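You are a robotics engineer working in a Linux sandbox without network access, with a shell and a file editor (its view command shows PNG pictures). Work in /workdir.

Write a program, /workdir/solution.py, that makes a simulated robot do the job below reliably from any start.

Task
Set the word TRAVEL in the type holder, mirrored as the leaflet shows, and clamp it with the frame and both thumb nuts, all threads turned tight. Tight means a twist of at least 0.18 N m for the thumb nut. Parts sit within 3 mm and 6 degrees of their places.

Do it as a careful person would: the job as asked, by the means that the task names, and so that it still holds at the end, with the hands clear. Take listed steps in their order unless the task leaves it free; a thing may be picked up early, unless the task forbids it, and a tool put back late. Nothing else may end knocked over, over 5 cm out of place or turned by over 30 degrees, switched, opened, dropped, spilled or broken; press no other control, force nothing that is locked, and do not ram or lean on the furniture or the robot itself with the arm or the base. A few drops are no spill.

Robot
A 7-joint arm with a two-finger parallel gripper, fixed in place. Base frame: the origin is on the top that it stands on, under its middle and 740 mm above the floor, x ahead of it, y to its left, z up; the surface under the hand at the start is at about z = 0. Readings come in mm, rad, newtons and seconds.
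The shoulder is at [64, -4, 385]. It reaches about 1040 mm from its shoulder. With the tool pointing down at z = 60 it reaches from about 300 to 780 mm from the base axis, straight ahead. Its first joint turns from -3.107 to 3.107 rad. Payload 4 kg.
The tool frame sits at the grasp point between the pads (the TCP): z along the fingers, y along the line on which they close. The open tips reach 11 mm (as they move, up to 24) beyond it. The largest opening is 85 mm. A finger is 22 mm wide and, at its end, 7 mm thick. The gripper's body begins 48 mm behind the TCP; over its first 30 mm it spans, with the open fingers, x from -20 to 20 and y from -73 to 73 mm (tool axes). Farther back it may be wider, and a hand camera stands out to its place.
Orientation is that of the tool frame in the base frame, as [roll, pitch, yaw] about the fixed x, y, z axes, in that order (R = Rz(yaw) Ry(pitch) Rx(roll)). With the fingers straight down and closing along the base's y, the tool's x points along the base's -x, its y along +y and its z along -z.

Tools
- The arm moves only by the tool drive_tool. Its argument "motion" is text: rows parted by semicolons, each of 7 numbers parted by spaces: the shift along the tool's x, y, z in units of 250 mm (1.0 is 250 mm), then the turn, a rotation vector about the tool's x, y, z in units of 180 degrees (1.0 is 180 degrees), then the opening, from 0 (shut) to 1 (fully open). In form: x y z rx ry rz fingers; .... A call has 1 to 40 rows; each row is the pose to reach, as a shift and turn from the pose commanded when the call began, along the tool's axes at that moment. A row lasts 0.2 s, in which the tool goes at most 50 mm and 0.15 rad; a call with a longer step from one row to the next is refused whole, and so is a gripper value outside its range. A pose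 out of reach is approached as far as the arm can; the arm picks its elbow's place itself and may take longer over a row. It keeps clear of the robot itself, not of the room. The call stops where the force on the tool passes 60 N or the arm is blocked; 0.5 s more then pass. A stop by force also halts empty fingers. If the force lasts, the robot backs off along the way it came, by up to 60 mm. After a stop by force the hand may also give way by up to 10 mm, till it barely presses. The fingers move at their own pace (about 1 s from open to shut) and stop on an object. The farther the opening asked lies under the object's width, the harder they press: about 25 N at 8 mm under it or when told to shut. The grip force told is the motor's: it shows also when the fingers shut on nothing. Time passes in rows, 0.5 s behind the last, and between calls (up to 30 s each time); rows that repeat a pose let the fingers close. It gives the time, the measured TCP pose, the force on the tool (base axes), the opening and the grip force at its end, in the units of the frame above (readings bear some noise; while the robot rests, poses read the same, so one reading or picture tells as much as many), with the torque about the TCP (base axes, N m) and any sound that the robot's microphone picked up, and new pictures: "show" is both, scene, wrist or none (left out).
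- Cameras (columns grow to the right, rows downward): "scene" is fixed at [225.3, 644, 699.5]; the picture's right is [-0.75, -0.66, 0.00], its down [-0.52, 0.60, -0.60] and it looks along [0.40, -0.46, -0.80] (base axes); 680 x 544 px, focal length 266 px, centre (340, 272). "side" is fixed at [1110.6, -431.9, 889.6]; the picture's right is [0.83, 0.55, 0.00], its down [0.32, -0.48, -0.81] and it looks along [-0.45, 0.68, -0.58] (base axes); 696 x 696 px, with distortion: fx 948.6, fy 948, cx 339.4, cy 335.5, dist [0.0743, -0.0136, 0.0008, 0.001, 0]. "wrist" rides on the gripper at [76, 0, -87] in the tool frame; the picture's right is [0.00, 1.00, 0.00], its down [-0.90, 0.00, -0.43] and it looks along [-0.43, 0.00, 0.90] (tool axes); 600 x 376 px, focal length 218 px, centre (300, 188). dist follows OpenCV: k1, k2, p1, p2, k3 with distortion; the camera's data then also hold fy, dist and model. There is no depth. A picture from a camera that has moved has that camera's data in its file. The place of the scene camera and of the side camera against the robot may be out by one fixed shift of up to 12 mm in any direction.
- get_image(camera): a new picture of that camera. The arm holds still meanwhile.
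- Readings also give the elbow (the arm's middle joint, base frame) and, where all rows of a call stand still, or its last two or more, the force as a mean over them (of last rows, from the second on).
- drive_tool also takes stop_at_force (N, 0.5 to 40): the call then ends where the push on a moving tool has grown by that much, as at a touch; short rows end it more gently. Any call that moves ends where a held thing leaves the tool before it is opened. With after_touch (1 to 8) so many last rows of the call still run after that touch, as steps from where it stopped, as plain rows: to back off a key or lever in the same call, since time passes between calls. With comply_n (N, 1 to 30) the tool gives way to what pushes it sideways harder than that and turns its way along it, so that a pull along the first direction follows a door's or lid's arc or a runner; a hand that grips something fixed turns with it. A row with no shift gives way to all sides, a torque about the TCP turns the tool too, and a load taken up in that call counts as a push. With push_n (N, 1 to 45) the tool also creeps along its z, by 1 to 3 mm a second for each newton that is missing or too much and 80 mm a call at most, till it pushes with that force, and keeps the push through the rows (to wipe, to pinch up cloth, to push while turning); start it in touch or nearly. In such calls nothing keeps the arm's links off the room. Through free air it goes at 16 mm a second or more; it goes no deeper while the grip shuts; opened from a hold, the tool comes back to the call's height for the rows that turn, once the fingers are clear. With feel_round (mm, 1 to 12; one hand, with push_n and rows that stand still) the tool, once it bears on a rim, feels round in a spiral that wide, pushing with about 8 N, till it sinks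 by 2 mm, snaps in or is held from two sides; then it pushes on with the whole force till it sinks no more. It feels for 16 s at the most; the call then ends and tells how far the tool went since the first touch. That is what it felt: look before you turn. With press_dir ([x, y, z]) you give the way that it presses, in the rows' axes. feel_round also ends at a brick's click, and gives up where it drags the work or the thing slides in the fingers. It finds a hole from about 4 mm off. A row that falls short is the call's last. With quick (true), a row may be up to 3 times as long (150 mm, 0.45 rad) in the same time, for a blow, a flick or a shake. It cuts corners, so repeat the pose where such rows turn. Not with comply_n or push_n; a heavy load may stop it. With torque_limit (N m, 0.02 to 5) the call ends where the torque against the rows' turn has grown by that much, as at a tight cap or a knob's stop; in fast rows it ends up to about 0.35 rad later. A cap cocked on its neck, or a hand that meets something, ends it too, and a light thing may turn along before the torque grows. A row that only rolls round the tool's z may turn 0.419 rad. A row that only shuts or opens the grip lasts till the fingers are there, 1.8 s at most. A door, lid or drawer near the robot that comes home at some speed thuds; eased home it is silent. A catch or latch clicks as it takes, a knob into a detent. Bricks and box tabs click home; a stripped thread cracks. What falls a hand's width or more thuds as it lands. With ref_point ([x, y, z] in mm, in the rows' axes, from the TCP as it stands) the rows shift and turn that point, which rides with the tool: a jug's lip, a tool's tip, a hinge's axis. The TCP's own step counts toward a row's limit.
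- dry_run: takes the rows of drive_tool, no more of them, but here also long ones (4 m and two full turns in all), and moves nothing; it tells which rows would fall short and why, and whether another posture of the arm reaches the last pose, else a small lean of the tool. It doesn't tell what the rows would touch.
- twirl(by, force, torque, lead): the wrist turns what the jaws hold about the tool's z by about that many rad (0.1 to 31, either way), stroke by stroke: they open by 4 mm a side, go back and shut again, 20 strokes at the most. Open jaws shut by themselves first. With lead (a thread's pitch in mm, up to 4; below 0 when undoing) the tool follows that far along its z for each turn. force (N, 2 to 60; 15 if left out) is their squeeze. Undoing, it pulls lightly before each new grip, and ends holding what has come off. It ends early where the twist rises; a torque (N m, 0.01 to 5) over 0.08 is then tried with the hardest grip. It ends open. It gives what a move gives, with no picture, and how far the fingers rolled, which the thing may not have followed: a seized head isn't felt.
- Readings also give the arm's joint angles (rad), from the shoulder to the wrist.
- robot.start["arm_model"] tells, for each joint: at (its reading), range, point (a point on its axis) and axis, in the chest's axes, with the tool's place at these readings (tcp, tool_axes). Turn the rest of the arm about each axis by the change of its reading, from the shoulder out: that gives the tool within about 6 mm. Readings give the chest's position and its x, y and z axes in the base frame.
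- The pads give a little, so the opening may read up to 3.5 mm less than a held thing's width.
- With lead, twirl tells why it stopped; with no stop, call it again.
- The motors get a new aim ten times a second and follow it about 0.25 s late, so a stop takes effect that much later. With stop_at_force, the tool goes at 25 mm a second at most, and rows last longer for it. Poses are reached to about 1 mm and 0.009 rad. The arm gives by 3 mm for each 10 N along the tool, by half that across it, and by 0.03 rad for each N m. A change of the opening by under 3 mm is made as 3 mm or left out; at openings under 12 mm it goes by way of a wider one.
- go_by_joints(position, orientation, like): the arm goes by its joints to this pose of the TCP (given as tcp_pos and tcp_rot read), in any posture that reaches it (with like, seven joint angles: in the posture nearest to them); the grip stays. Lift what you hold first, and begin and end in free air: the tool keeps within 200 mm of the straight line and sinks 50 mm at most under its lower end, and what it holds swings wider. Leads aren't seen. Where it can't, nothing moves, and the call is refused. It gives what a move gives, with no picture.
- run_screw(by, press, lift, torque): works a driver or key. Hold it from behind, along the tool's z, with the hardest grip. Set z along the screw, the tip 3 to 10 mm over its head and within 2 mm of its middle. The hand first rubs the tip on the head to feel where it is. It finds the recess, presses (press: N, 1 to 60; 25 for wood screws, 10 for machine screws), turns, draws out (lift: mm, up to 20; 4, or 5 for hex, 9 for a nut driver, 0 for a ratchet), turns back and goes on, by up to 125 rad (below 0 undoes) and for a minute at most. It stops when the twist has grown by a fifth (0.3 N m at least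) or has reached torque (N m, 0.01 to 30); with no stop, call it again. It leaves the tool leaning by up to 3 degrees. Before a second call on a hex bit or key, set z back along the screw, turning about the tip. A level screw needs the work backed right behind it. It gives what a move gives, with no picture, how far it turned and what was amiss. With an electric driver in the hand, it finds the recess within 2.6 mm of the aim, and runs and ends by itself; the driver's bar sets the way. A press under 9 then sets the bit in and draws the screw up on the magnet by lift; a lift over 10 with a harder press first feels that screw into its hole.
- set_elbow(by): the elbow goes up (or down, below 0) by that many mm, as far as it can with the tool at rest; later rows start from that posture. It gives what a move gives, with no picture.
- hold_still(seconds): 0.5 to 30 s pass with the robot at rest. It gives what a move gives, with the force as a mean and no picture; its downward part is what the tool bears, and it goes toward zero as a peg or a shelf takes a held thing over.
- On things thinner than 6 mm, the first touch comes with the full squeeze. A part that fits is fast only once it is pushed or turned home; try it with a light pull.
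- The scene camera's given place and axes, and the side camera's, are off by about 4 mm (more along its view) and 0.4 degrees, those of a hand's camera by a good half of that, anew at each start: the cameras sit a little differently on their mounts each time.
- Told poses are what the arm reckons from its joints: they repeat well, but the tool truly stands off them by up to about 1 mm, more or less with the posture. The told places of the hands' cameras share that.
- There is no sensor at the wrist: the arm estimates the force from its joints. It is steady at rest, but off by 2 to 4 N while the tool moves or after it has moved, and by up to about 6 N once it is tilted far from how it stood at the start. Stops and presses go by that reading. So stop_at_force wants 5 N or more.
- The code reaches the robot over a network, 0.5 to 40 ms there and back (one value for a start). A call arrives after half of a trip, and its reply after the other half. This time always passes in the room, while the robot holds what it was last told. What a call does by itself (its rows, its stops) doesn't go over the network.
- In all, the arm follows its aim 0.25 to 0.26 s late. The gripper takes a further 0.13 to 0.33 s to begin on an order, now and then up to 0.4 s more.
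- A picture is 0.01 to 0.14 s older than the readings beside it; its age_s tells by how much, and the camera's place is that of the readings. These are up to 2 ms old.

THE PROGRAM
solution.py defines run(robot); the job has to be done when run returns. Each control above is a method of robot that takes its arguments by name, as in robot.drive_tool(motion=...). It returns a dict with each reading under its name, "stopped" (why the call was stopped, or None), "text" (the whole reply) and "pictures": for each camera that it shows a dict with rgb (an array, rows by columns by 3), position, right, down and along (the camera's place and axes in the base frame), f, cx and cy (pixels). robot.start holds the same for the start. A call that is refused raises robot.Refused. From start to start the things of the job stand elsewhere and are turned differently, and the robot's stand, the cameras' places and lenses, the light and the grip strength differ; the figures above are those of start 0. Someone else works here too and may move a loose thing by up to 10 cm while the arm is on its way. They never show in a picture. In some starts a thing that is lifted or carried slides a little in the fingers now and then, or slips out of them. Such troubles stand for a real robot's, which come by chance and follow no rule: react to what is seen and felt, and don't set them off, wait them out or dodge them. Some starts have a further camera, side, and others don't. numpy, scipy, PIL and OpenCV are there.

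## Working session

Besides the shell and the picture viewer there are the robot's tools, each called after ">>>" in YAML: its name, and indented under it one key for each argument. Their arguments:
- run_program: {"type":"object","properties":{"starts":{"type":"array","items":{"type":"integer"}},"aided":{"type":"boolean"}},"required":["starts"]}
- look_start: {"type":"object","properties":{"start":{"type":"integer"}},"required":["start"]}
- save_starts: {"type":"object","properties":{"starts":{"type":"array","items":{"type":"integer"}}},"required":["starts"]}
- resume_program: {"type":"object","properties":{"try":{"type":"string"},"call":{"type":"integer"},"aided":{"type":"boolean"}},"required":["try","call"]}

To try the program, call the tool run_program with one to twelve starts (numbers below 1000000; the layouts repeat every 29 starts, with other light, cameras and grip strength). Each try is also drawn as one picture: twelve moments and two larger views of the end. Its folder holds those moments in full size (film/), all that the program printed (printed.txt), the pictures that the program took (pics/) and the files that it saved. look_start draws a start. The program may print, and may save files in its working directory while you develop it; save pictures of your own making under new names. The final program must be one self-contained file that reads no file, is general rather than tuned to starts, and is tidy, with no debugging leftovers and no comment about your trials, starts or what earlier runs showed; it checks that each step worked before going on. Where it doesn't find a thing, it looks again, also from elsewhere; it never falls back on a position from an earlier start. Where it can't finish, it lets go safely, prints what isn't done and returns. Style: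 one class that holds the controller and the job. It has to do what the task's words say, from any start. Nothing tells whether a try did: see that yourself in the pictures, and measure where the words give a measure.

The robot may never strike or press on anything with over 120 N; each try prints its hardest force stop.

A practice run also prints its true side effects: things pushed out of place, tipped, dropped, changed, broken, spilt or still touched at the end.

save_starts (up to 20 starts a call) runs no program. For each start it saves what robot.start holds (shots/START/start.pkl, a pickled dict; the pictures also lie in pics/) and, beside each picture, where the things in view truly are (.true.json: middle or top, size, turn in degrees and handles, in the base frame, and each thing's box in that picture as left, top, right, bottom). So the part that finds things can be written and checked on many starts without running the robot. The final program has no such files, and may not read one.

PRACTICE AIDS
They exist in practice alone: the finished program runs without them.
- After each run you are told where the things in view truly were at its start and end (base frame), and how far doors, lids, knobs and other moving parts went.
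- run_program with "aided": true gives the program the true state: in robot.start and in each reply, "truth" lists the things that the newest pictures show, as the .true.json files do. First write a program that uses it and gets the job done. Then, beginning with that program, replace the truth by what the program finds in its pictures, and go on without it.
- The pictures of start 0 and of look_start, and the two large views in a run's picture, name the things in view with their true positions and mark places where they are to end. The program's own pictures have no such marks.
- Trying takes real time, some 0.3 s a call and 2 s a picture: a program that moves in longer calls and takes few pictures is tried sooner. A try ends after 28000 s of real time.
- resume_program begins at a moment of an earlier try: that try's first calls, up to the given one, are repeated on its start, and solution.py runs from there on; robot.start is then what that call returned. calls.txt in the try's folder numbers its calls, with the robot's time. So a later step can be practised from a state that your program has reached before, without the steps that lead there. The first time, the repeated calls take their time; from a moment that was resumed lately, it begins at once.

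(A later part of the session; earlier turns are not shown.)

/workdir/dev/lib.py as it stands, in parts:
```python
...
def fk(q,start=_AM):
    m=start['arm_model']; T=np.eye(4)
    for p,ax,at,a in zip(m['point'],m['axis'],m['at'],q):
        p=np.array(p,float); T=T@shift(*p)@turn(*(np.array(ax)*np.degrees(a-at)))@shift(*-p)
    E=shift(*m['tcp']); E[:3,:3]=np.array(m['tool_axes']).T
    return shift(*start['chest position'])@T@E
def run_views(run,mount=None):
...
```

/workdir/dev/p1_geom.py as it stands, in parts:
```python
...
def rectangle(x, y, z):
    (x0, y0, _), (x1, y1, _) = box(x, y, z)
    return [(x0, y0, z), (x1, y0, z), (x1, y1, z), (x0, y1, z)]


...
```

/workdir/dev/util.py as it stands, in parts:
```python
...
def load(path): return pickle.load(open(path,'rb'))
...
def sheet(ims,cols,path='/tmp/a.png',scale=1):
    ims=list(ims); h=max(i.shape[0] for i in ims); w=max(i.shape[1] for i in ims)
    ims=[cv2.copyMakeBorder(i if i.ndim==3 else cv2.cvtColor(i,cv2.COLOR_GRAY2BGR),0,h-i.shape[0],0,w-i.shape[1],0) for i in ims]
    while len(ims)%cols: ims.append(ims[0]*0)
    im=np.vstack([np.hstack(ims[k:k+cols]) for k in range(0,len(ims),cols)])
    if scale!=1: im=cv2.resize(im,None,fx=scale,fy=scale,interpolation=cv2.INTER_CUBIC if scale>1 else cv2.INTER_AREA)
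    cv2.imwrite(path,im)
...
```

```bash
cd /workdir && grep -v "examine\|^ *-> \[\|feel\|-> [0-9-]" runs/019_start17/log.txt | cut -c1-210 | sed -n 1,150p
```

```text
locate_holder [] t=0 call=0 pic=0
locate_leaflet [] t=8 call=2 pic=1
calibrate [[<view>, <view>]] t=13 call=7 pic=3
-> None [639.8  -3.8   0. ] 44.96 mount [ 0.74  2.4  -0.43 -0.24 -0.37  0.15] wood [0.18 0.25 4.92]
set_sort [] t=36 call=18 pic=8
  fetch [T, <(4, 4)>] t=36 call=18 pic=8
    find [T] t=36 call=18 pic=8
      survey [] t=36 call=18 pic=8
      -> None <spot [-391.1, 219.7, 0.0] -45.0>0.11 <spot [-420.7, 173.1, 0.0] -45.0>0.11 <spot [-391.0, 177.4, 0.0] -45.0>0.14 <spot [-418.5, 120.2, 0.0] -45.0>0.27 <spot [-312.6, 69.4, 0.0] -45.0>0.51 <spot [
        recognise_fallen [[<view>, <view>], [543.2, -337.2, 14.5]] t=93 call=64 pic=29
        recognise_fallen [[<view>, <view>], [369.5, -175.5, 14.5]] t=116 call=77 pic=35
        recognise_fallen [[<view>, <view>], [258.7, -214.4, 14.5]] t=122 call=81 pic=37
    -> <T [-148.0, -182.8, 0.0] -38.3> 
    pick [<T [-148.0, -182.8, 0.0] -38.3>, [658.8, -238.4, 33.8, 6.7, 0.0], 20, 32] t=132 call=90 pic=41
  measure_held [] t=146 call=97 pic=41
  -> None grip [5.02, -0.0, 33.7] pitch -0.0 truth-est(tool) [0.7, -0.4, -0.4] tilt 0
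  release [] t=155 call=101 pic=42
  -> <T [40.8, 0.1, 33.5] -0.0> tcp(H) [35.5, -0.1, 98.1] F(H) [-0.7, 1.1, -1.1] w 28.1 
check_holder [] t=157 call=103 pic=42
-> None row [<T [40.9, 0.2, 30.0] -0.2>] frame None nuts [] tight set()
set_sort [] t=166 call=108 pic=44
  fetch [R, <(4, 4)>] t=166 call=108 pic=44
    find [R] t=166 call=108 pic=44
        recognise_fallen [[<view>, <view>], [541.0, -336.6, 14.5]] t=169 call=112 pic=46
    -> <sort [-302.7, -155.9, 8.5] -105.0 fallen> 
    shift_part [<sort [-302.7, -155.9, 8.5] -105.0 fallen>, <(4, 4)>] t=184 call=120 pic=50
      pick [<sort [-302.7, -155.9, 8.5] -105.0 fallen>, [540.5, -334.4, 30.8, -54.0, 0.0], 20, 32] t=197 call=124 pic=52
      set_down [[487.0, -342.0, 30.3, -54.0, 0.0]] t=209 call=130 pic=52
      !! set_down: the sort has left the fingers
    !! shift_part: the sort has left the fingers
  !! fetch: the sort has left the fingers
!! set_sort: the sort has left the fingers
recover [] t=215 call=133 pic=52
      STOP stopped in row 3: the held thing left the tool; the commanded pose is now the measured one 0.0
!! recover: the arm was stopped in row 3: the held thing left the tool; the commanded pose is now the measured one
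recover [] t=216 call=134 pic=52
check_holder [] t=217 call=135 pic=52
-> None row [<T [40.7, 0.3, 30.0] -0.2>] frame None nuts [] tight set()
set_sort [] t=223 call=140 pic=54
  fetch [R, <(4, 4)>] t=223 call=140 pic=54
    find [R] t=223 call=140 pic=54
        recognise_fallen [[<view>, <view>], [485.5, -343.4, 14.5]] t=227 call=144 pic=56
        recognise_fallen [[<view>, <view>], [486.3, -345.3, 14.5]] t=246 call=156 pic=62
    -> <sort [-347.8, -124.3, 8.6] -105.0 fallen> 
    shift_part [<sort [-347.8, -124.3, 8.6] -105.0 fallen>, <(4, 4)>] t=261 call=164 pic=66
      pick [<sort [-347.8, -124.3, 8.6] -105.0 fallen>, [486.1, -344.0, 30.9, -54.6, 0.0], 20, 32] t=273 call=168 pic=68
      set_down [[482.8, -397.1, 30.3, -54.6, 0.0]] t=284 call=174 pic=68
        release [] t=292 call=178 pic=68
        -> <sort [-387.4, -159.6, 8.7] 170.4 fallen> tcp(H) [-388.9, -167.1, 60.8] F(H) [-1.3, 1.8, -0.9] w 28.1 
    find [R] t=295 call=180 pic=68
        recognise_fallen [[<view>, <view>], [483.3, -398.5, 14.5]] t=300 call=186 pic=70
        recognise_fallen [[<view>, <view>], [483.3, -398.2, 14.5]] t=320 call=198 pic=76
    -> <sort [-386.9, -159.6, 7.9] -105.0 fallen> 
    shift_part [<sort [-386.9, -159.6, 7.9] -105.0 fallen>, <(4, 4)>] t=332 call=206 pic=80
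      pick [<sort [-386.9, -159.6, 7.9] -105.0 fallen>, [483.4, -396.6, 30.2, -54.5, 0.0], 20, 32] t=345 call=211 pic=82
      set_down [[429.8, -386.5, 30.3, -54.5, 0.0]] t=356 call=217 pic=82
        release [] t=365 call=221 pic=82
        -> <sort [-417.4, -115.3, 8.0] -9.4 fallen> tcp(H) [-419.2, -122.2, 56.3] F(H) [-1.6, 2.1, -1.7] w 28.1 
    find [R] t=368 call=223 pic=82
        recognise_fallen [[<view>, <view>], [430.8, -388.4, 14.5]] t=373 call=229 pic=84
        recognise_fallen [[<view>, <view>], [431.1, -388.2, 14.5]] t=392 call=241 pic=90
    -> <sort [-416.9, -115.4, 8.1] -105.0 fallen> 
    shift_part [<sort [-416.9, -115.4, 8.1] -105.0 fallen>, <(4, 4)>] t=404 call=249 pic=94
      pick [<sort [-416.9, -115.4, 8.1] -105.0 fallen>, [431.0, -386.5, 30.4, -54.7, 0.0], 20, 32] t=416 call=253 pic=96
      set_down [[391.6, -348.3, 30.3, -54.7, 0.0]] t=427 call=259 pic=96
        release [] t=436 call=263 pic=96
        -> <sort [-417.5, -60.4, 8.1] 30.2 fallen> tcp(H) [-419.3, -68.4, 60.6] F(H) [-1.0, 3.4, -0.3] w 28.1 
    find [R] t=438 call=265 pic=96
        recognise_fallen [[<view>, <view>], [391.9, -349.6, 14.5]] t=444 call=271 pic=98
        recognise_fallen [[<view>, <view>], [392.3, -349.2, 14.5]] t=463 call=283 pic=104
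    -> <sort [-416.9, -60.7, 7.8] -105.0 fallen> 
    shift_part [<sort [-416.9, -60.7, 7.8] -105.0 fallen>, <(4, 4)>] t=475 call=291 pic=108
      pick [<sort [-416.9, -60.7, 7.8] -105.0 fallen>, [402.1, -361.4, 28.2, -54.5, -35.0], 20, 32] t=488 call=295 pic=110
      set_down [[425.4, -366.0, 24.7, -54.5, 55.0]] t=501 call=302 pic=110
        release [] t=533 call=310 pic=110
        -> <sort [-411.1, -125.3, 2.0] -99.4> tcp(H) [-408.4, -104.7, 56.4] F(H) [-1.6, 1.1, 0.0] w 28.1 
    find [R] t=536 call=312 pic=110
      survey [] t=549 call=321 pic=112
      -> None <spot [-391.1, 219.7, 0.0] -45.0>0.10 <spot [-386.8, 181.6, 0.0] -45.0>0.21 <spot [-418.5, 120.2, 0.0] -45.0>0.27 <spot [-338.0, 116.0, 0.0] -45.0>0.50 <L [-410.7, -124.0, 0.0] -99.5> <F [-215.6, 
        recognise_fallen [[<view>, <view>], [315.6, -163.5, 14.5]] t=580 call=343 pic=121
        recognise_fallen [[<view>, <view>], [258.7, -214.4, 14.5]] t=600 call=355 pic=127
        recognise_fallen [[<view>, <view>], [213.8, -124.5, 14.5]] t=608 call=363 pic=131
        recognise_fallen [[<view>, <view>], [316.2, -161.6, 14.5]] t=613 call=367 pic=133
    -> <sort [-331.5, 114.9, 8.4] 175.0 fallen> 
    shift_part [<sort [-331.5, 114.9, 8.4] 175.0 fallen>, <(4, 4)>] t=626 call=375 pic=137
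      pick [<sort [-331.5, 114.9, 8.4] 175.0 fallen>, [302.7, -172.5, 27.0, -143.3, -45.0], 20, 32] t=638 call=379 pic=139
      set_down [[365.0, -228.2, 26.6, 21.7, 45.0]] t=652 call=386 pic=139
      !! set_down: it found no way there; nothing moved
    !! shift_part: it found no way there; nothing moved
  !! fetch: it found no way there; nothing moved
!! set_sort: it found no way there; nothing moved
recover [] t=652 call=387 pic=139
  set_down [[302.7, -172.5, 27.0, -143.3, -45.0]] t=659 call=388 pic=139
    release [] t=667 call=392 pic=139
    -> <sort [-331.5, 115.4, 8.1] 110.5 fallen> tcp(H) [-357.2, 119.8, 56.8] F(H) [-1.1, 2.3, -4.4] w 28.1 
check_holder [] t=671 call=395 pic=139
-> None row [<T [41.0, 0.4, 30.0] -0.2>] frame None nuts [] tight set()
set_sort [] t=679 call=401 pic=141
  fetch [R, <(4, 4)>] t=679 call=401 pic=141
    find [R] t=679 call=401 pic=141
        recognise_fallen [[<view>, <view>], [315.7, -161.5, 14.5]] t=686 call=405 pic=143
        recognise_fallen [[<view>, <view>], [315.7, -161.1, 14.5]] t=705 call=417 pic=149
    -> <sort [-331.0, 115.5, 8.5] 175.0 fallen> 
    shift_part [<sort [-331.0, 115.5, 8.5] 175.0 fallen>, <(4, 4)>] t=718 call=425 pic=153
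      pick [<sort [-331.0, 115.5, 8.5] 175.0 fallen>, [302.4, -171.6, 27.1, -143.9, -45.0], 20, 32] t=730 call=429 pic=155
      set_down [[340.4, -242.4, 26.6, 6.1, 45.0]] t=745 call=436 pic=155
        release [] t=766 call=444 pic=155
        -> <sort [-366.2, 31.0, -0.0] -38.7> tcp(H) [-380.6, 42.3, 56.7] F(H) [-1.0, 1.0, -2.8] w 28.1 
    find [R] t=768 call=446 pic=155
    -> <R [-365.4, 30.8, 0.0] 141.2> 
    pick [<R [-365.4, 30.8, 0.0] 141.2>, [364.9, -239.5, 33.8, 186.2, 0.0], 20, 32] t=778 call=453 pic=157
  measure_held [] t=806 call=460 pic=157
  -> None grip [6.4, 0.0, 34.43] pitch -0.0 truth-est(tool) [-0.9, -0.6, 1.1] tilt 2
  release [] t=814 call=464 pic=158
  -> <R [25.5, -0.1, 33.0] -0.3> tcp(H) [19.3, 0.4, 97.7] F(H) [-2.0, 1.3, -1.1] w 28.1 
check_holder [] t=817 call=466 pic=158
-> None row [<T [41.1, 0.1, 30.0] -0.1>, <R [24.5, 0.0, 30.0] 0.1>] frame None nuts [] tight set()
set_sort [] t=825 call=471 pic=160
  fetch [A, <(4, 4)>] t=825 call=471 pic=160
    find [A] t=825 call=471 pic=160
    -> <A [-66.2, 126.6, 0.0] -64.0> 
    pick [<A [-66.2, 126.6, 0.0] -64.0>, [498.3, 40.9, 33.8, -19.1, 0.0], 20, 32] t=832 call=475 pic=162
  measure_held [] t=852 call=482 pic=162
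  -> None grip [4.65, 0.0, 33.51] pitch -0.0 truth-est(tool) [0.8, 0.3, 0.6] tilt 0
  release [] t=860 call=486 pic=163
  -> <A [8.1, -0.0, 34.2] -0.0> tcp(H) [3.3, 0.3, 98.2] F(H) [-1.8, 1.1, -1.1] w 28.1 
check_holder [] t=863 call=488 pic=163
-> None row [<T [41.3, 0.3, 30.0] -0.1>, <R [25.2, 0.4, 30.0] 0.4>, <A [9.0, 0.7, 30.0] -0.1>] frame None nuts [] tight set()
set_sort [] t=872 call=493 pic=165
  fetch [V, <(4, 4)>] t=872 call=493 pic=165
    find [V] t=872 call=493 pic=165
    -> <V [-145.7, -78.3, 0.0] -174.4> 
    pick [<V [-145.7, -78.3, 0.0] -174.4>, [595.5, -157.8, 33.8, 230.5, 0.0], 20, 32] t=874 call=497 pic=167
  measure_held [] t=896 call=504 pic=167
  -> None grip [6.28, 0.0, 33.86] pitch 0.0 truth-est(tool) [1.0, -0.1, -0.4] tilt 0
  release [] t=904 call=508 pic=168
  -> <V [-7.6, 0.3, 34.0] 0.0> tcp(H) [-13.8, -0.0, 98.4] F(H) [-1.6, 1.1, -1.6] w 28.1 
check_holder [] t=907 call=510 pic=168
-> None row [<T [41.6, -1.0, 30.0] -0.3>, <R [25.5, -1.0, 30.0] 0.3>, <A [9.4, -0.6, 30.0] -0.1>, <V [-6.7, -1.1, 30.0] -0.0>] frame None nuts [] tight set()
set_sort [] t=916 call=515 pic=170
  fetch [E, <(4, 4)>] t=916 call=515 pic=170
    find [E] t=916 call=515 pic=170
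    -> <E [-132.6, 63.2, 0.0] -157.2> 
    pick [<E [-132.6, 63.2, 0.0] -157.2>, [503.4, -47.6, 33.8, 247.8, 0.0], 20, 32] t=919 call=519 pic=172
  measure_held [] t=949 call=526 pic=172
  -> None grip [6.29, 0.0, 34.29] pitch 0.0 truth-est(tool) [0.8, 0.4, -0.9] tilt 0
  release [] t=958 call=530 pic=173
  -> <E [-23.8, 0.3, 33.0] -0.3> tcp(H) [-29.6, -0.2, 98.1] F(H) [-1.2, 3.2, -1.2] w 28.1 
check_holder [] t=960 call=532 pic=173
-> None row [<T [41.4, -0.7, 30.0] -0.1>, <R [25.4, -0.7, 30.0] 0.0>, <A [9.3, -0.3, 30.0] -0.1>, <V [-6.8, -0.8, 30.0] -0.2>, <E [-23.5, -0.8, 30.0] -0.4>] frame None nuts [] tight set()
```

```bash
cd /workdir && sed -n '/set_sort \[\] t=9[6-9]/,$p' runs/019_start17/log.txt | grep -v "examine\|^ *-> \[" | cut -c1-330 | sed -n 1,130p
```

```text
set_sort [] t=969 call=537 pic=175
  fetch [L, <(4, 4)>] t=969 call=537 pic=175
    find [L] t=969 call=537 pic=175
    -> <L [-410.8, -125.0, 0.0] -99.4> 
    pick [<L [-410.8, -125.0, 0.0] -99.4>, [434.2, -378.0, 33.8, -54.5, 0.0], 20, 32] t=973 call=541 pic=177
      feel [[0, 0, -32.06]] t=984 call=544 pic=177
      -> 0.10 tcp(H) [-409.9, -119.9, 33.9] F(H) [-1.8, 2.5, 0.1] w 31.7 
  measure_held [] t=994 call=548 pic=177
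  -> None grip [5.06, -0.0, 33.86] pitch 0.0 truth-est(tool) [0.1, -0.4, -0.2] tilt 0
  feel [[0, 0, -22.95]] t=995 call=550 pic=178
  -> 5.14 tcp(H) [-49.4, -0.2, 76.0] F(H) [-0.6, 0.1, 0.1] w 19.9 stopped in row 16: the force on the tool
  feel [[7.2, 7.2, 0.0]] t=1000 call=552 pic=178
  -> 5.03 tcp(H) [-44.2, 0.0, 77.4] F(H) [-2.8, 3.0, -1.3] w 19.9 stopped in row 13: the force on the tool
  feel [[0, 0, -9.60]] t=1003 call=553 pic=178
  -> 0.50 tcp(H) [-44.2, -0.1, 68.3] F(H) [-3.4, 2.3, 0.4] w 19.9 
  release [] t=1005 call=554 pic=178
  -> <L [-39.2, -0.2, 34.4] -0.3> tcp(H) [-44.1, 0.0, 98.4] F(H) [-0.1, 2.2, -0.5] w 28.1 
check_holder [] t=1008 call=556 pic=178
-> None row [<T [41.4, -0.8, 30.0] -0.1>, <R [25.4, -0.8, 30.0] 0.0>, <A [9.3, -0.4, 30.0] -0.1>, <V [-6.8, -0.9, 30.0] -0.2>, <E [-22.8, -0.8, 30.0] -0.2>, <L [-39.1, -0.5, 30.0] -0.1>] frame None nuts [] tight set()
lay_frame [] t=1016 call=561 pic=180
  fetch [frame, <(4, 4)>] t=1016 call=561 pic=180
    find [frame] t=1016 call=561 pic=180
      -> True 
    -> <frame [26.1, -130.9, 0.0] -1.4> 
    pick [<frame [26.1, -130.9, 0.0] -1.4>, [750.8, -77.9, 42.1, 43.5, 0.0], 36, 48] t=1022 call=566 pic=182
      feel [[0, 0, -32.00]] t=1028 call=568 pic=182
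      -> -0.30 tcp(H) [26.3, -130.7, 41.8] F(H) [-1.5, 1.2, -0.6] w 48.5 
  measure_held [] t=1037 call=573 pic=182
  -> None grip [-0.84, 0.0, 42.44] pitch -0.0 truth-est(tool) [1.0, 0.5, -0.6] tilt 0
  feel [[0, 0, -21.02]] t=1039 call=575 pic=183
  -> 2.56 tcp(H) [1.1, -0.3, 66.0] F(H) [-2.6, 2.9, 0.4] w 36.0 
  release [] t=1042 call=576 pic=183
  -> <frame [0.3, -0.2, 23.6] -0.2> tcp(H) [0.6, -0.1, 93.6] F(H) [-1.6, 0.7, -1.7] w 44.4 
check_holder [] t=1045 call=578 pic=183
-> None row [<T [41.4, -0.8, 30.0] -0.1>, <R [25.4, -0.8, 30.0] 0.0>, <A [9.3, -0.4, 30.0] -0.1>, <V [-6.8, -0.9, 30.0] -0.2>, <E [-22.8, -0.8, 30.0] -0.2>, <L [-39.1, -0.5, 30.0] -0.1>] frame <frame [1.1, -0.5, 23.9] -0.1> nuts [] tight set()
start_nut [1] t=1054 call=583 pic=185
  fetch [nut, <(4, 4)>] t=1054 call=583 pic=185
    find [nut] t=1054 call=583 pic=185
    -> <nut [198.6, -98.6, 0.0] -45.0> 
    shift_part [<nut [198.6, -98.6, 0.0] -45.0>, <(4, 4)>] t=1059 call=588 pic=187
      pick [<nut [198.6, -98.6, 0.0] -45.0>, [852.1, 66.7, 30.2, 0.0, 15.0], 26, 38] t=1065 call=593 pic=189
        feel [[0, 0, -31.86]] t=1072 call=596 pic=189
        -> 0.12 tcp(H) [200.2, -100.5, 30.3] F(H) [-1.0, 0.8, -0.6] w 37.9 
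      set_down [[713.0, -55.1, 30.2, -30.0, 15.0]] t=1078 call=599 pic=189
        feel [[0, 0, -38.07]] t=1083 call=602 pic=189
        -> 4.22 tcp(H) [15.3, -87.8, 30.4] F(H) [0.4, 2.3, 0.3] w 25.7 stopped in row 3: the force on the tool 
        release [] t=1090 call=604 pic=189
        -> <nut [14.5, -85.4, -0.2] -75.0> tcp(H) [16.0, -88.3, 60.7] F(H) [-0.8, 2.3, -0.6] w 34.3 
    find [nut] t=1092 call=606 pic=189
    -> <nut [14.9, -85.6, 0.0] -45.0> 
    pick [<nut [14.9, -85.6, 0.0] -45.0>, [710.9, -53.8, 27.4, 0.0, 0.0], 26, 38] t=1102 call=612 pic=191
      feel [[0, 0, -32.05]] t=1109 call=615 pic=191
      -> 0.05 tcp(H) [14.7, -85.4, 27.4] F(H) [-1.1, 2.1, -0.5] w 37.9 
  measure_held [] t=1123 call=620 pic=191
  -> None grip [-0.4, 0.0, 27.08] pitch -0.0 truth-est(tool) [0.8, 0.1, 0.8] tilt 0
  feel [[0, 0, -15]] t=1124 call=622 pic=192
  -> 8.03 tcp(H) [94.8, -0.0, 62.7] F(H) [-2.7, 1.7, -0.5] w 25.7 stopped in row 11: the force on the tool
  measure_held [] t=1127 call=623 pic=192
  -> None grip [-0.51, 0.0, 27.3] pitch -0.0 truth-est(tool) [0.9, 0.7, 0.4] tilt 0
  feel [[0, 0, 9]] t=1136 call=626 pic=193
  -> 7.62 tcp(H) [94.9, -0.2, 62.1] F(H) [-2.5, 1.3, -0.4] w 25.2 stopped in row 10: the force on the tool
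  release [] t=1139 call=627 pic=193
  -> <nut [95.4, -0.2, 34.8] -179.0> tcp(H) [94.4, 0.4, 92.1] F(H) [-0.7, 3.1, -0.5] w 34.3 
check_holder [] t=1142 call=629 pic=193
-> None row [<T [41.4, -0.8, 30.0] -0.1>, <R [25.4, -0.8, 30.0] 0.0>, <A [9.3, -0.4, 30.0] -0.1>, <V [-6.8, -0.9, 30.0] -0.2>, <E [-22.8, -0.8, 30.0] -0.2>, <L [-39.1, -0.5, 30.0] -0.1>] frame <frame [1.1, -0.5, 23.9] -0.1> nuts [<nut [95.4, -0.3, 33.9] 0.0>] tight set()
tighten_nut [1] t=1150 call=636 pic=195
  feel [[0, 0, -25.00]] t=1155 call=638 pic=195
  -> 0.20 tcp(H) [94.9, 0.7, 63.5] F(H) [-1.2, 3.2, -0.3] w 38.4 
      twirl [706.5, 63.1, 63.0] 38.4 | None | ['mean force: [-2.5, 0.63, 0.2]', 'fingers rolled: 15.708', 'strokes: 6']
      twirl [707.1, 63.0, 61.7] 38.4 | None | ['mean force: [-0.61, 1.29, -1.8]', 'fingers rolled: 12.566', 'strokes: 5']
      twirl [706.7, 62.8, 62.3] 38.4 | None | ['mean force: [-2.68, 0.99, -1.07]', 'fingers rolled: 7.837', 'strokes: 7']
      twirl [706.8, 62.4, 62.3] 38.4 | the twist at the wrist rose to the torque asked for | ['mean force: [-2.41, 0.3, -0.71]', 'fingers rolled: 0.017', 'strokes: 2', 'stopped: the twist at the wrist rose to the torque asked for']
      twirl [706.4, 62.5, 62.2] 38.4 | the twist at the wrist rose to the torque asked for | ['mean force: [-2.01, 0.03, -0.65]', 'fingers rolled: 0.384', 'strokes: 2', 'stopped: the twist at the wrist rose to the torque asked for']
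check_holder [] t=1375 call=645 pic=195
-> None row [<T [41.4, -0.8, 30.0] -0.1>, <R [25.4, -0.8, 30.0] 0.0>, <A [9.3, -0.4, 30.0] -0.1>, <V [-6.8, -0.9, 30.0] -0.2>, <E [-22.8, -0.8, 30.0] -0.2>, <L [-39.1, -0.5, 30.0] -0.1>] frame <frame [1.1, -0.5, 23.9] -0.1> nuts [<nut [95.2, -0.1, 29.0] 0.0>] tight {1}
start_nut [-1] t=1382 call=650 pic=197
  fetch [nut, <(4, 4)>] t=1382 call=650 pic=197
    find [nut] t=1382 call=650 pic=197
    -> <nut [273.4, -29.3, 0.0] -45.0> 
    shift_part [<nut [273.4, -29.3, 0.0] -45.0>, <(4, 4)>] t=1387 call=655 pic=199
      pick [<nut [273.4, -29.3, 0.0] -45.0>, [854.4, 168.8, 29.3, 15.0, 20.0], 26, 38] t=1393 call=660 pic=201
        feel [[0, 0, -32.02]] t=1400 call=663 pic=201
        -> 0.07 tcp(H) [273.7, -29.4, 29.4] F(H) [-1.4, 2.1, -0.7] w 38.4 
      set_down [[673.5, 158.2, 29.3, 15.0, 20.0]] t=1406 call=666 pic=201
        feel [[0, 0, -37.96]] t=1411 call=669 pic=201
        -> 4.37 tcp(H) [138.2, 90.6, 29.7] F(H) [-1.8, 1.9, 0.5] w 25.7 stopped in row 3: the force on the tool 
        release [] t=1418 call=671 pic=201
        -> <nut [137.8, 90.7, 0.1] -44.8> tcp(H) [138.8, 90.4, 59.7] F(H) [-2.4, 2.3, -0.9] w 34.3 
    find [nut] t=1420 call=673 pic=201
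    -> <nut [137.7, 91.0, 0.0] -45.0> 
    pick [<nut [137.7, 91.0, 0.0] -45.0>, [672.9, 158.0, 27.4, 15.0, 0.0], 26, 38] t=1426 call=679 pic=203
      feel [[0, 0, -32.23]] t=1431 call=682 pic=203
      -> -0.05 tcp(H) [137.8, 91.0, 27.3] F(H) [-1.7, 2.4, -0.1] w 38.4 
  measure_held [] t=1446 call=687 pic=203
  -> None grip [2.36, -0.0, 28.62] pitch -0.0 truth-est(tool) [-1.4, 0.9, 4.0] tilt 0
  feel [[0, 0, -15]] t=1447 call=689 pic=204
  -> 11.99 tcp(H) [-95.4, -2.3, 68.4] F(H) [-1.6, 2.4, 1.1] w 25.2 stopped in row 6: the force on the tool 
  measure_held [] t=1448 call=690 pic=204
  !! measure_held: the nut sits badly in the fingers
!! start_nut: the nut sits badly in the fingers
recover [] t=1448 call=691 pic=205
  set_down [[672.9, 158.0, 27.4, 15.0, 0.0]] t=1450 call=692 pic=205
    feel [[0, 0, -38.02]] t=1459 call=694 pic=205
    -> 9.75 tcp(H) [137.6, 91.2, 33.1] F(H) [-1.6, 1.0, -0.4] w 25.2 stopped in row 23: the force on the tool
    release [] t=1464 call=695 pic=205
    -> <nut [139.6, 90.0, 4.5] -44.8> tcp(H) [137.6, 91.3, 63.3] F(H) [1.1, 2.6, 0.9] w 34.3 
check_holder [] t=1467 call=698 pic=205
-> None row [<T [41.4, -0.8, 30.0] -0.1>, <R [25.4, -0.8, 30.0] 0.0>, <A [9.3, -0.4, 30.0] -0.1>, <V [-6.8, -0.9, 30.0] -0.2>, <E [-22.8, -0.8, 30.0] -0.2>, <L [-39.1, -0.5, 30.0] -0.1>] frame <frame [1.1, -0.5, 23.9] -0.1> nuts [<nut [95.2, -0.3, 28.7] 0.0>] tight {1}
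start_nut [-1] t=1474 call=703 pic=207
  fetch [nut, <(4, 4)>] t=1474 call=703 pic=207
    find [nut] t=1474 call=703 pic=207
    -> <nut [142.2, 88.9, 0.0] -45.0> 
    pick [<nut [142.2, 88.9, 0.0] -45.0>, [677.6, 159.6, 27.4, 15.0, 0.0], 26, 38] t=1477 call=707 pic=209
      feel [[0, 0, -31.92]] t=1485 call=710 pic=209
      -> 0.25 tcp(H) [141.7, 88.9, 27.6] F(H) [-0.2, 3.3, -2.2] w 38.4 
  measure_held [] t=1500 call=715 pic=209
  -> None grip [-0.43, -0.0, 27.09] pitch 0.0 truth-est(tool) [0.8, 0.6, 0.3] tilt 0
  feel [[0, 0, -15]] t=1500 call=717 pic=210
  -> 7.83 tcp(H) [-95.1, -0.0, 62.6] F(H) [-0.6, 2.3, -0.5] w 25.2 stopped in row 12: the force on the tool
  measure_held [] t=1503 call=718 pic=210
  -> None grip [-0.44, -0.0, 27.2] pitch 0.0 truth-est(tool) [0.1, 0.4, 0.4] tilt 0
  feel [[0, 0, 9]] t=1513 call=721 pic=211
  -> 7.62 tcp(H) [-95.1, 0.1, 62.0] F(H) [0.1, -0.1, -1.6] w 25.2 stopped in row 9: the force on the tool 
  release [] t=1515 call=722 pic=211
  -> <nut [-94.7, -0.0, 34.8] 152.0> tcp(H) [-95.6, -0.2, 92.9] F(H) [-0.1, 4.2, 0.4] w 34.3 
check_holder [] t=1518 call=724 pic=211
-> None row [<T [41.4, -0.8, 30.0] -0.1>, <R [25.4, -0.8, 30.0] 0.0>, <A [9.3, -0.4, 30.0] -0.1>, <V [-6.8, -0.9, 30.0] -0.2>, <E [-22.8, -0.8, 30.0] -0.2>, <L [-39.1, -0.5, 30.0] -0.1>] frame <frame [1.1, -0.5, 23.9] -0.1> nuts [<nut [95.0, -0.2, 29.6] 0.0>, <nut [-94.7, 0.3, 34.5] 0.0>] tight {1}
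tighten_nut [-1] t=1531 call=731 pic=213
  feel [[0, 0, -25.00]] t=1536 call=733 pic=213
  -> 0.16 tcp(H) [-95.6, 0.3, 64.0] F(H) [-0.5, 3.2, -0.5] w 37.9 
```

```bash
cd /workdir && sed -n 109,120p runs/019_start5/log.txt | cut -c1-200; sed -n 160,182p runs/019_start5/calls.txt; ls runs/019_start5; grep -n -B3 -A12 "set_down \[\[487" runs/019_start17/log.txt | cut -c1-220; grep -B6 -A8 "!! pick" runs/019_start1/log.txt runs/019_start43/log.txt | cut -c1-230 | cut -d- -f2-
```

```text
set_sort [] t=308 call=165 pic=51
  fetch [E, <(4, 4)>] t=308 call=165 pic=51
    find [E] t=308 call=165 pic=51
      examine [[664.6, 615.5, 14.5]] t=308 call=165 pic=51
      -> [<nut [255.5, -128.1, 0.0] -44.9>] 
      examine [[14.8, 319.0, 14.5]] t=316 call=169 pic=53
      !! examine: it found no way there; nothing moved
    !! find: it found no way there; nothing moved
  !! fetch: it found no way there; nothing moved
!! set_sort: it found no way there; nothing moved
recover [] t=323 call=173 pic=53
check_holder [] t=324 call=174 pic=53
160 298.6 s drive_tool
161 304.2 s go_by_joints
162 306.3 s drive_tool
163 306.4 s get_image
164 308.0 s go_by_joints
165 308.0 s get_image
166 314.6 s go_by_joints
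167 314.7 s get_image
168 316.0 s go_by_joints
169 316.0 s get_image
170 318.5 s go_by_joints
171 320.8 s go_by_joints
172 322.6 s go_by_joints
173 323.8 s drive_tool
174 326.4 s go_by_joints
175 328.9 s go_by_joints
176 328.9 s get_image
177 330.6 s go_by_joints
178 330.6 s get_image
179 333.0 s go_by_joints
180 335.0 s go_by_joints
181 337.3 s go_by_joints
182 337.3 s get_image
calls.txt
film
film.png
held.pkl
log.txt
pics
printed.txt
solution.py
state_0.pkl
state_121.pkl
state_143.pkl
state_165.pkl
state_179.pkl
state_19.pkl
state_190.pkl
state_221.pkl
state_230.pkl
state_239.pkl
state_247.pkl
state_256.pkl
state_78.pkl
60-      pick [<sort [-302.7, -155.9, 8.5] -105.0 fallen>, [540.5, -334.4, 30.8, -54.0, 0.0], 20, 32] t=197 call=124 pic=52
61-        feel [[0, 0, -31.91]] t=203 call=127 pic=52
62-        -> -0.39 tcp(H) [-304.5, -163.8, 30.4] F(H) [-0.6, 2.0, -1.3] w 31.9 
63:      set_down [[487.0, -342.0, 30.3, -54.0, 0.0]] t=209 call=130 pic=52
64-        feel [[0, 0, -38.21]] t=211 call=132 pic=52
65-        !! feel: the sort has left the fingers
66-      !! set_down: the sort has left the fingers
67-    !! shift_part: the sort has left the fingers
68-  !! fetch: the sort has left the fingers
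69-!! set_sort: the sort has left the fingers
70-recover [] t=215 call=133 pic=52
71-      STOP stopped in row 3: the held thing left the tool; the commanded pose is now the measured one 0.0
72-!! recover: the arm was stopped in row 3: the held thing left the tool; the commanded pose is now the measured one
73-recover [] t=216 call=134 pic=52
74-check_holder [] t=217 call=135 pic=52
75--> None row [<T [40.7, 0.3, 30.0] -0.2>] frame None nuts [] tight set()
      examine [[295.8, -242.4, 14.5]] t=202 call=115 pic=44
      -> [<A [-316.0, 76.5, 0.0] -4.7>] 
    -> <A [-316.0, 76.5, 0.0] -4.7> 
    pick [<A [-316.0, 76.5, 0.0] -4.7>, [287.3, -246.4, 33.8, 40.2, 0.0], 20, 32] t=207 call=119 pic=46
      feel [[0, 0, -32.06]] t=221 call=122 pic=46
      -> -0.30 tcp(H) [-321.3, 76.9, 33.5] F(H) [0.4, 2.2, 0.6] w 31.8 
runs/019_start1/log.txt:    !! pick: the fingers didn't get hold of the A
  !! fetch: the fingers didn't get hold of the A
!! set_sort: the fingers didn't get hold of the A
recover [] t=227 call=125 pic=46
check_holder [] t=228 call=126 pic=46
-> None row [<T [40.1, -0.6, 30.0] 0.1>, <R [21.1, -0.2, 30.0] 0.3>] frame None nuts [] tight set()
set_sort [] t=236 call=132 pic=48
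  fetch [A, <(4, 4)>] t=236 call=132 pic=48
    find [A] t=236 call=132 pic=48
-
      examine [[627.9, -114.2, 13.6]] t=397 call=221 pic=68
      -> [<L [-37.2, -68.8, 0.0] 14.4>] 
    -> <L [-37.2, -68.8, 0.0] 14.4> 
    pick [<L [-37.2, -68.8, 0.0] 14.4>, [625.2, -118.8, 33.8, 59.5, 0.0], 20, 26] t=400 call=225 pic=70
      feel [[0, 0, -32.03]] t=407 call=228 pic=70
      -> 0.00 tcp(H) [-42.2, -70.1, 33.8] F(H) [-0.3, -0.4, -1.6] w 26.4 
runs/019_start43/log.txt:    !! pick: the fingers didn't get hold of the L
  !! fetch: the fingers didn't get hold of the L
!! set_sort: the fingers didn't get hold of the L
recover [] t=413 call=231 pic=70
check_holder [] t=414 call=232 pic=70
-> None row [<T [40.9, -0.5, 30.0] -0.1>, <R [24.9, -0.1, 30.0] 0.2>, <A [8.8, -0.4, 30.0] -0.1>, <V [-7.2, -0.2, 30.0] -0.4>, <E [-23.2, -0.3, 30.0] -0.3>] frame None nuts [] tight set()
set_sort [] t=422 call=237 pic=72
  fetch [L, <(4, 4)>] t=422 call=237 pic=72
    find [L] t=422 call=237 pic=72
```

View /workdir/runs/019_start17/film.png

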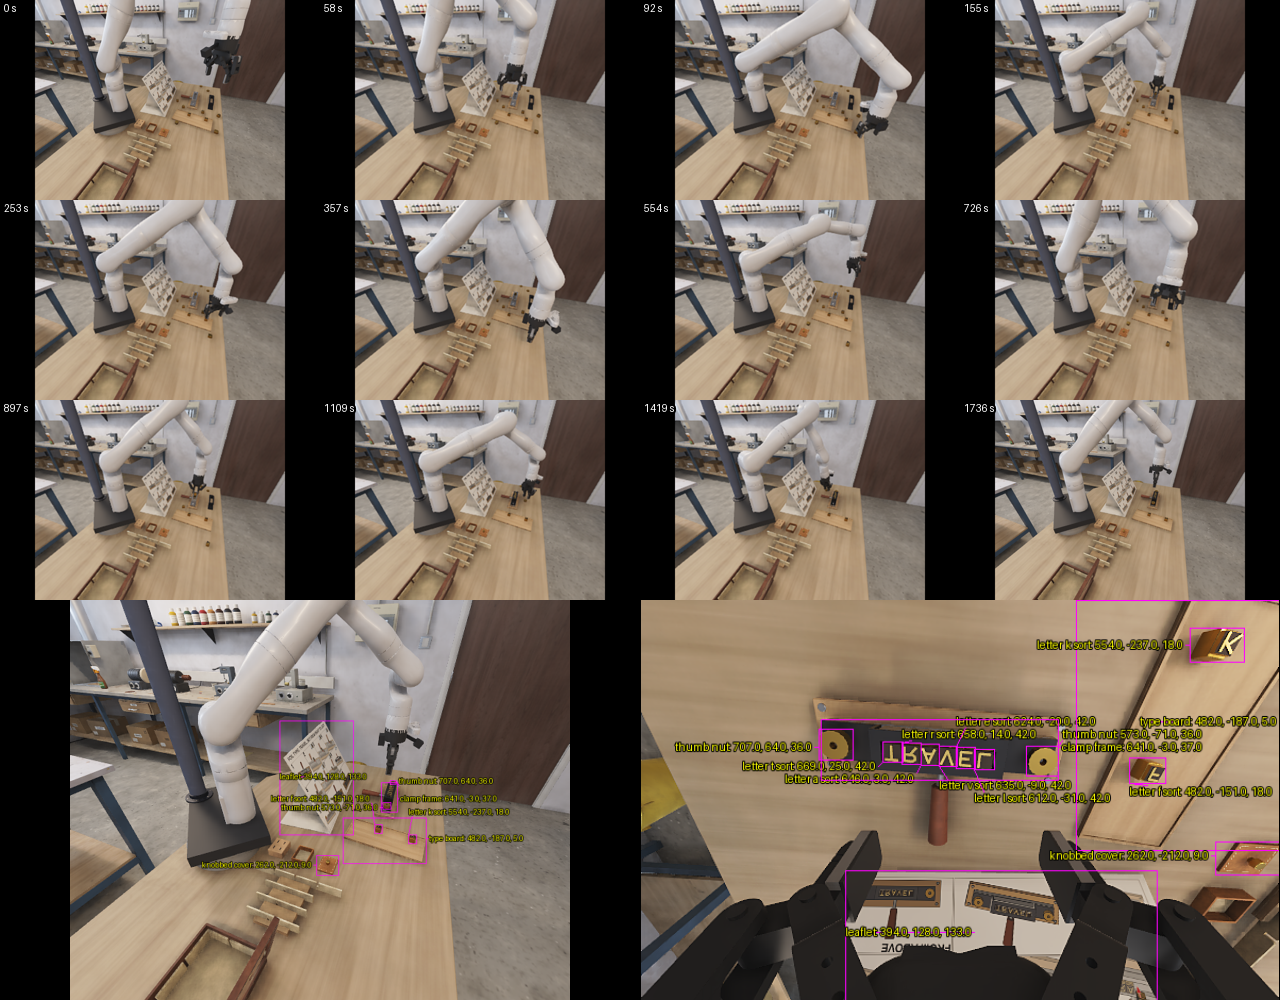

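```bash
cd /workdir && ls -l --time-style=full-iso runs/019_start17/solution.py runs/019_*/log.txt runs/019_start17/state_0.pkl runs/019_start17/pics/00[0-1]*wrist.png runs/019_start17/film.png | cut -c30-; nproc; grep -A12 "!! pick" runs/019_start1/log.txt | tail -4; grep -n "pick \[<A\|pick \[<L" runs/019_start1/log.txt runs/019_start43/log.txt | cut -c1-160; grep -A8 "pick \[<R" runs/019_start1/log.txt | head -0; sed -n '/pick \[<R/,/check_holder/p' runs/019_start1/log.txt | cut -c1-170; sed -n 111,160p runs/019_start5/log.txt | grep "examine\|survey" | cut -c1-160
```

```text
245 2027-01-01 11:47:44.844986084 +0000 runs/019_start1/log.txt
081 1970-01-01 00:00:00.000000000 +0000 runs/019_start17/film.png
345 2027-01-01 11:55:11.725007447 +0000 runs/019_start17/log.txt
573 1970-01-01 00:00:00.000000000 +0000 runs/019_start17/pics/000_wrist.png
720 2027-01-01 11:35:01.372536553 +0000 runs/019_start17/solution.py
499 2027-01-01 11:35:02.335119887 +0000 runs/019_start17/state_0.pkl
189 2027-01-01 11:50:14.708993248 +0000 runs/019_start43/log.txt
406 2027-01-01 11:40:15.644964609 +0000 runs/019_start5/log.txt
2
      examine [[291.5, -242.8, 13.6]] t=236 call=132 pic=48
      -> [] 
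      examine [[191.0, -284.3, 14.5]] t=240 call=136 pic=50
        recognise_fallen [[<view>, <view>], [191.0, -284.3, 14.5]] t=243 call=140 pic=52
runs/019_start1/log.txt:68:    pick [<A [-316.0, 76.5, 0.0] -4.7>, [287.3, -246.4, 33.8, 40.2, 0.0], 20, 32] t=207 call=119 pic=46
runs/019_start1/log.txt:107:    pick [<A [-343.6, 162.1, 0.0] -5.6>, [207.3, -205.3, 33.8, 39.4, 0.0], 20, 32] t=354 call=203 pic=71
runs/019_start1/log.txt:164:    pick [<L [-73.3, -171.1, 0.0] -159.1>, [640.4, -241.4, 33.8, 245.8, 0.0], 20, 32] t=499 call=272 pic=86
runs/019_start43/log.txt:66:    pick [<A [-127.5, -98.9, 0.0] 56.8>, [586.6, -204.6, 33.8, 101.9, 0.0], 20, 32] t=190 call=116 pic=43
runs/019_start43/log.txt:143:    pick [<L [-37.2, -68.8, 0.0] 14.4>, [625.2, -118.8, 33.8, 59.5, 0.0], 20, 26] t=400 call=225 pic=70
runs/019_start43/log.txt:162:    pick [<L [-129.0, -99.5, 0.0] 21.7>, [582.7, -205.7, 33.8, 66.7, 0.0], 20, 32] t=452 call=259 pic=83
    pick [<R [-68.0, 106.6, 0.0] 26.1>, [443.9, -51.5, 35.6, 71.1, 0.0], 20, 32] t=161 call=98 pic=41
      feel [[0, 0, -32.80]] t=175 call=100 pic=41
      -> -0.10 tcp(H) [-72.9, 104.3, 35.5] F(H) [0.1, 1.2, 0.7] w 32.9 
  measure_held [] t=183 call=104 pic=41
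  -> None grip [6.46, -0.0, 36.08] pitch 0.0 truth-est(tool) [-2.0, -0.5, 2.9] tilt 2
  feel [[0, 0, -28.32]] t=184 call=106 pic=42
  -> 0.90 tcp(H) [12.2, -0.5, 68.7] F(H) [0.9, -1.8, 1.7] w 19.9 
  feel [[8.0, 8.0, 0.0]] t=189 call=107 pic=42
  -> 7.43 tcp(H) [16.1, -0.3, 68.8] F(H) [-1.6, -0.6, 1.0] w 19.9 stopped in row 7: the force on the tool 
  release [] t=191 call=108 pic=42
  -> <R [22.7, -0.2, 32.7] 0.1> tcp(H) [16.3, -0.4, 97.8] F(H) [0.3, 1.7, -1.4] w 28.0 
check_holder [] t=193 call=110 pic=42
      examine [[664.6, 615.5, 14.5]] t=308 call=165 pic=51
      examine [[14.8, 319.0, 14.5]] t=316 call=169 pic=53
      !! examine: it found no way there; nothing moved
      examine [[14.8, 319.0, 14.5]] t=331 call=179 pic=55
      !! examine: it found no way there; nothing moved
      examine [[14.8, 319.0, 14.5]] t=345 call=190 pic=58
      survey [] t=351 call=195 pic=60
      examine [[-12.2, 387.9, 14.5]] t=382 call=214 pic=67
      !! examine: it found no way there; nothing moved
      examine [[-12.2, 387.9, 14.5]] t=393 call=221 pic=69
      !! examine: it found no way there; nothing moved
```

```bash
cd /workdir && cat > /tmp/t.py <<'E'
exec(open('/workdir/dev/lib.py').read())
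ims=[]
for s,cam in ((17,'scene'),(5,'scene'),(0,'side'),(28,'scene'),(43,'scene'),(7,'scene')):
    f=f'/workdir/shots/{s}/pics/000_{cam}.png'
    j=json.load(open(f[:-3]+'json')); im=cv2.imread(f)
    R=np.stack([j[n] for n in ('right','down','along')],1)
    def pr(P):
        l=(np.array(P,float)-j['position'])@R; return np.array([j['cx'],j['cy']])+j['f']*l[...,:2]/l[...,2:]
    c=pr([0,0,100]); k=2.0*266/j['f']*np.linalg.norm(np.array(j['position'])-[0,0,100])/800
    M=np.array([[k,0,250-k*c[0]],[0,k,280-k*c[1]]]); im=cv2.warpAffine(im,M,(500,450),flags=cv2.INTER_CUBIC)
    for z,col in ((0,(0,255,0)),(60,(0,255,255)),(100,(0,0,255))):
        P=(pr(rectangle(130,130,z))*k+M[:,2]).astype(np.int32); cv2.polylines(im,[P],True,col,1)
    cv2.putText(im,str(s),(5,20),0,.7,(0,0,255),2); ims.append(im)
sheet(ims,3)
E
python /tmp/t.py; sed -n 1,28p dev/util.py | grep -n "def sheet" -A6
```

```text
4:def sheet(ims,cols,path='/tmp/a.png',scale=1):
5-    ims=list(ims); h=max(i.shape[0] for i in ims); w=max(i.shape[1] for i in ims)
6-    ims=[cv2.copyMakeBorder(i if i.ndim==3 else cv2.cvtColor(i,cv2.COLOR_GRAY2BGR),0,h-i.shape[0],0,w-i.shape[1],0) for i in ims]
7-    while len(ims)%cols: ims.append(ims[0]*0)
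8-    im=np.vstack([np.hstack(ims[k:k+cols]) for k in range(0,len(ims),cols)])
9-    if scale!=1: im=cv2.resize(im,None,fx=scale,fy=scale,interpolation=cv2.INTER_CUBIC if scale>1 else cv2.INTER_AREA)
10-    cv2.imwrite(path,im)
```

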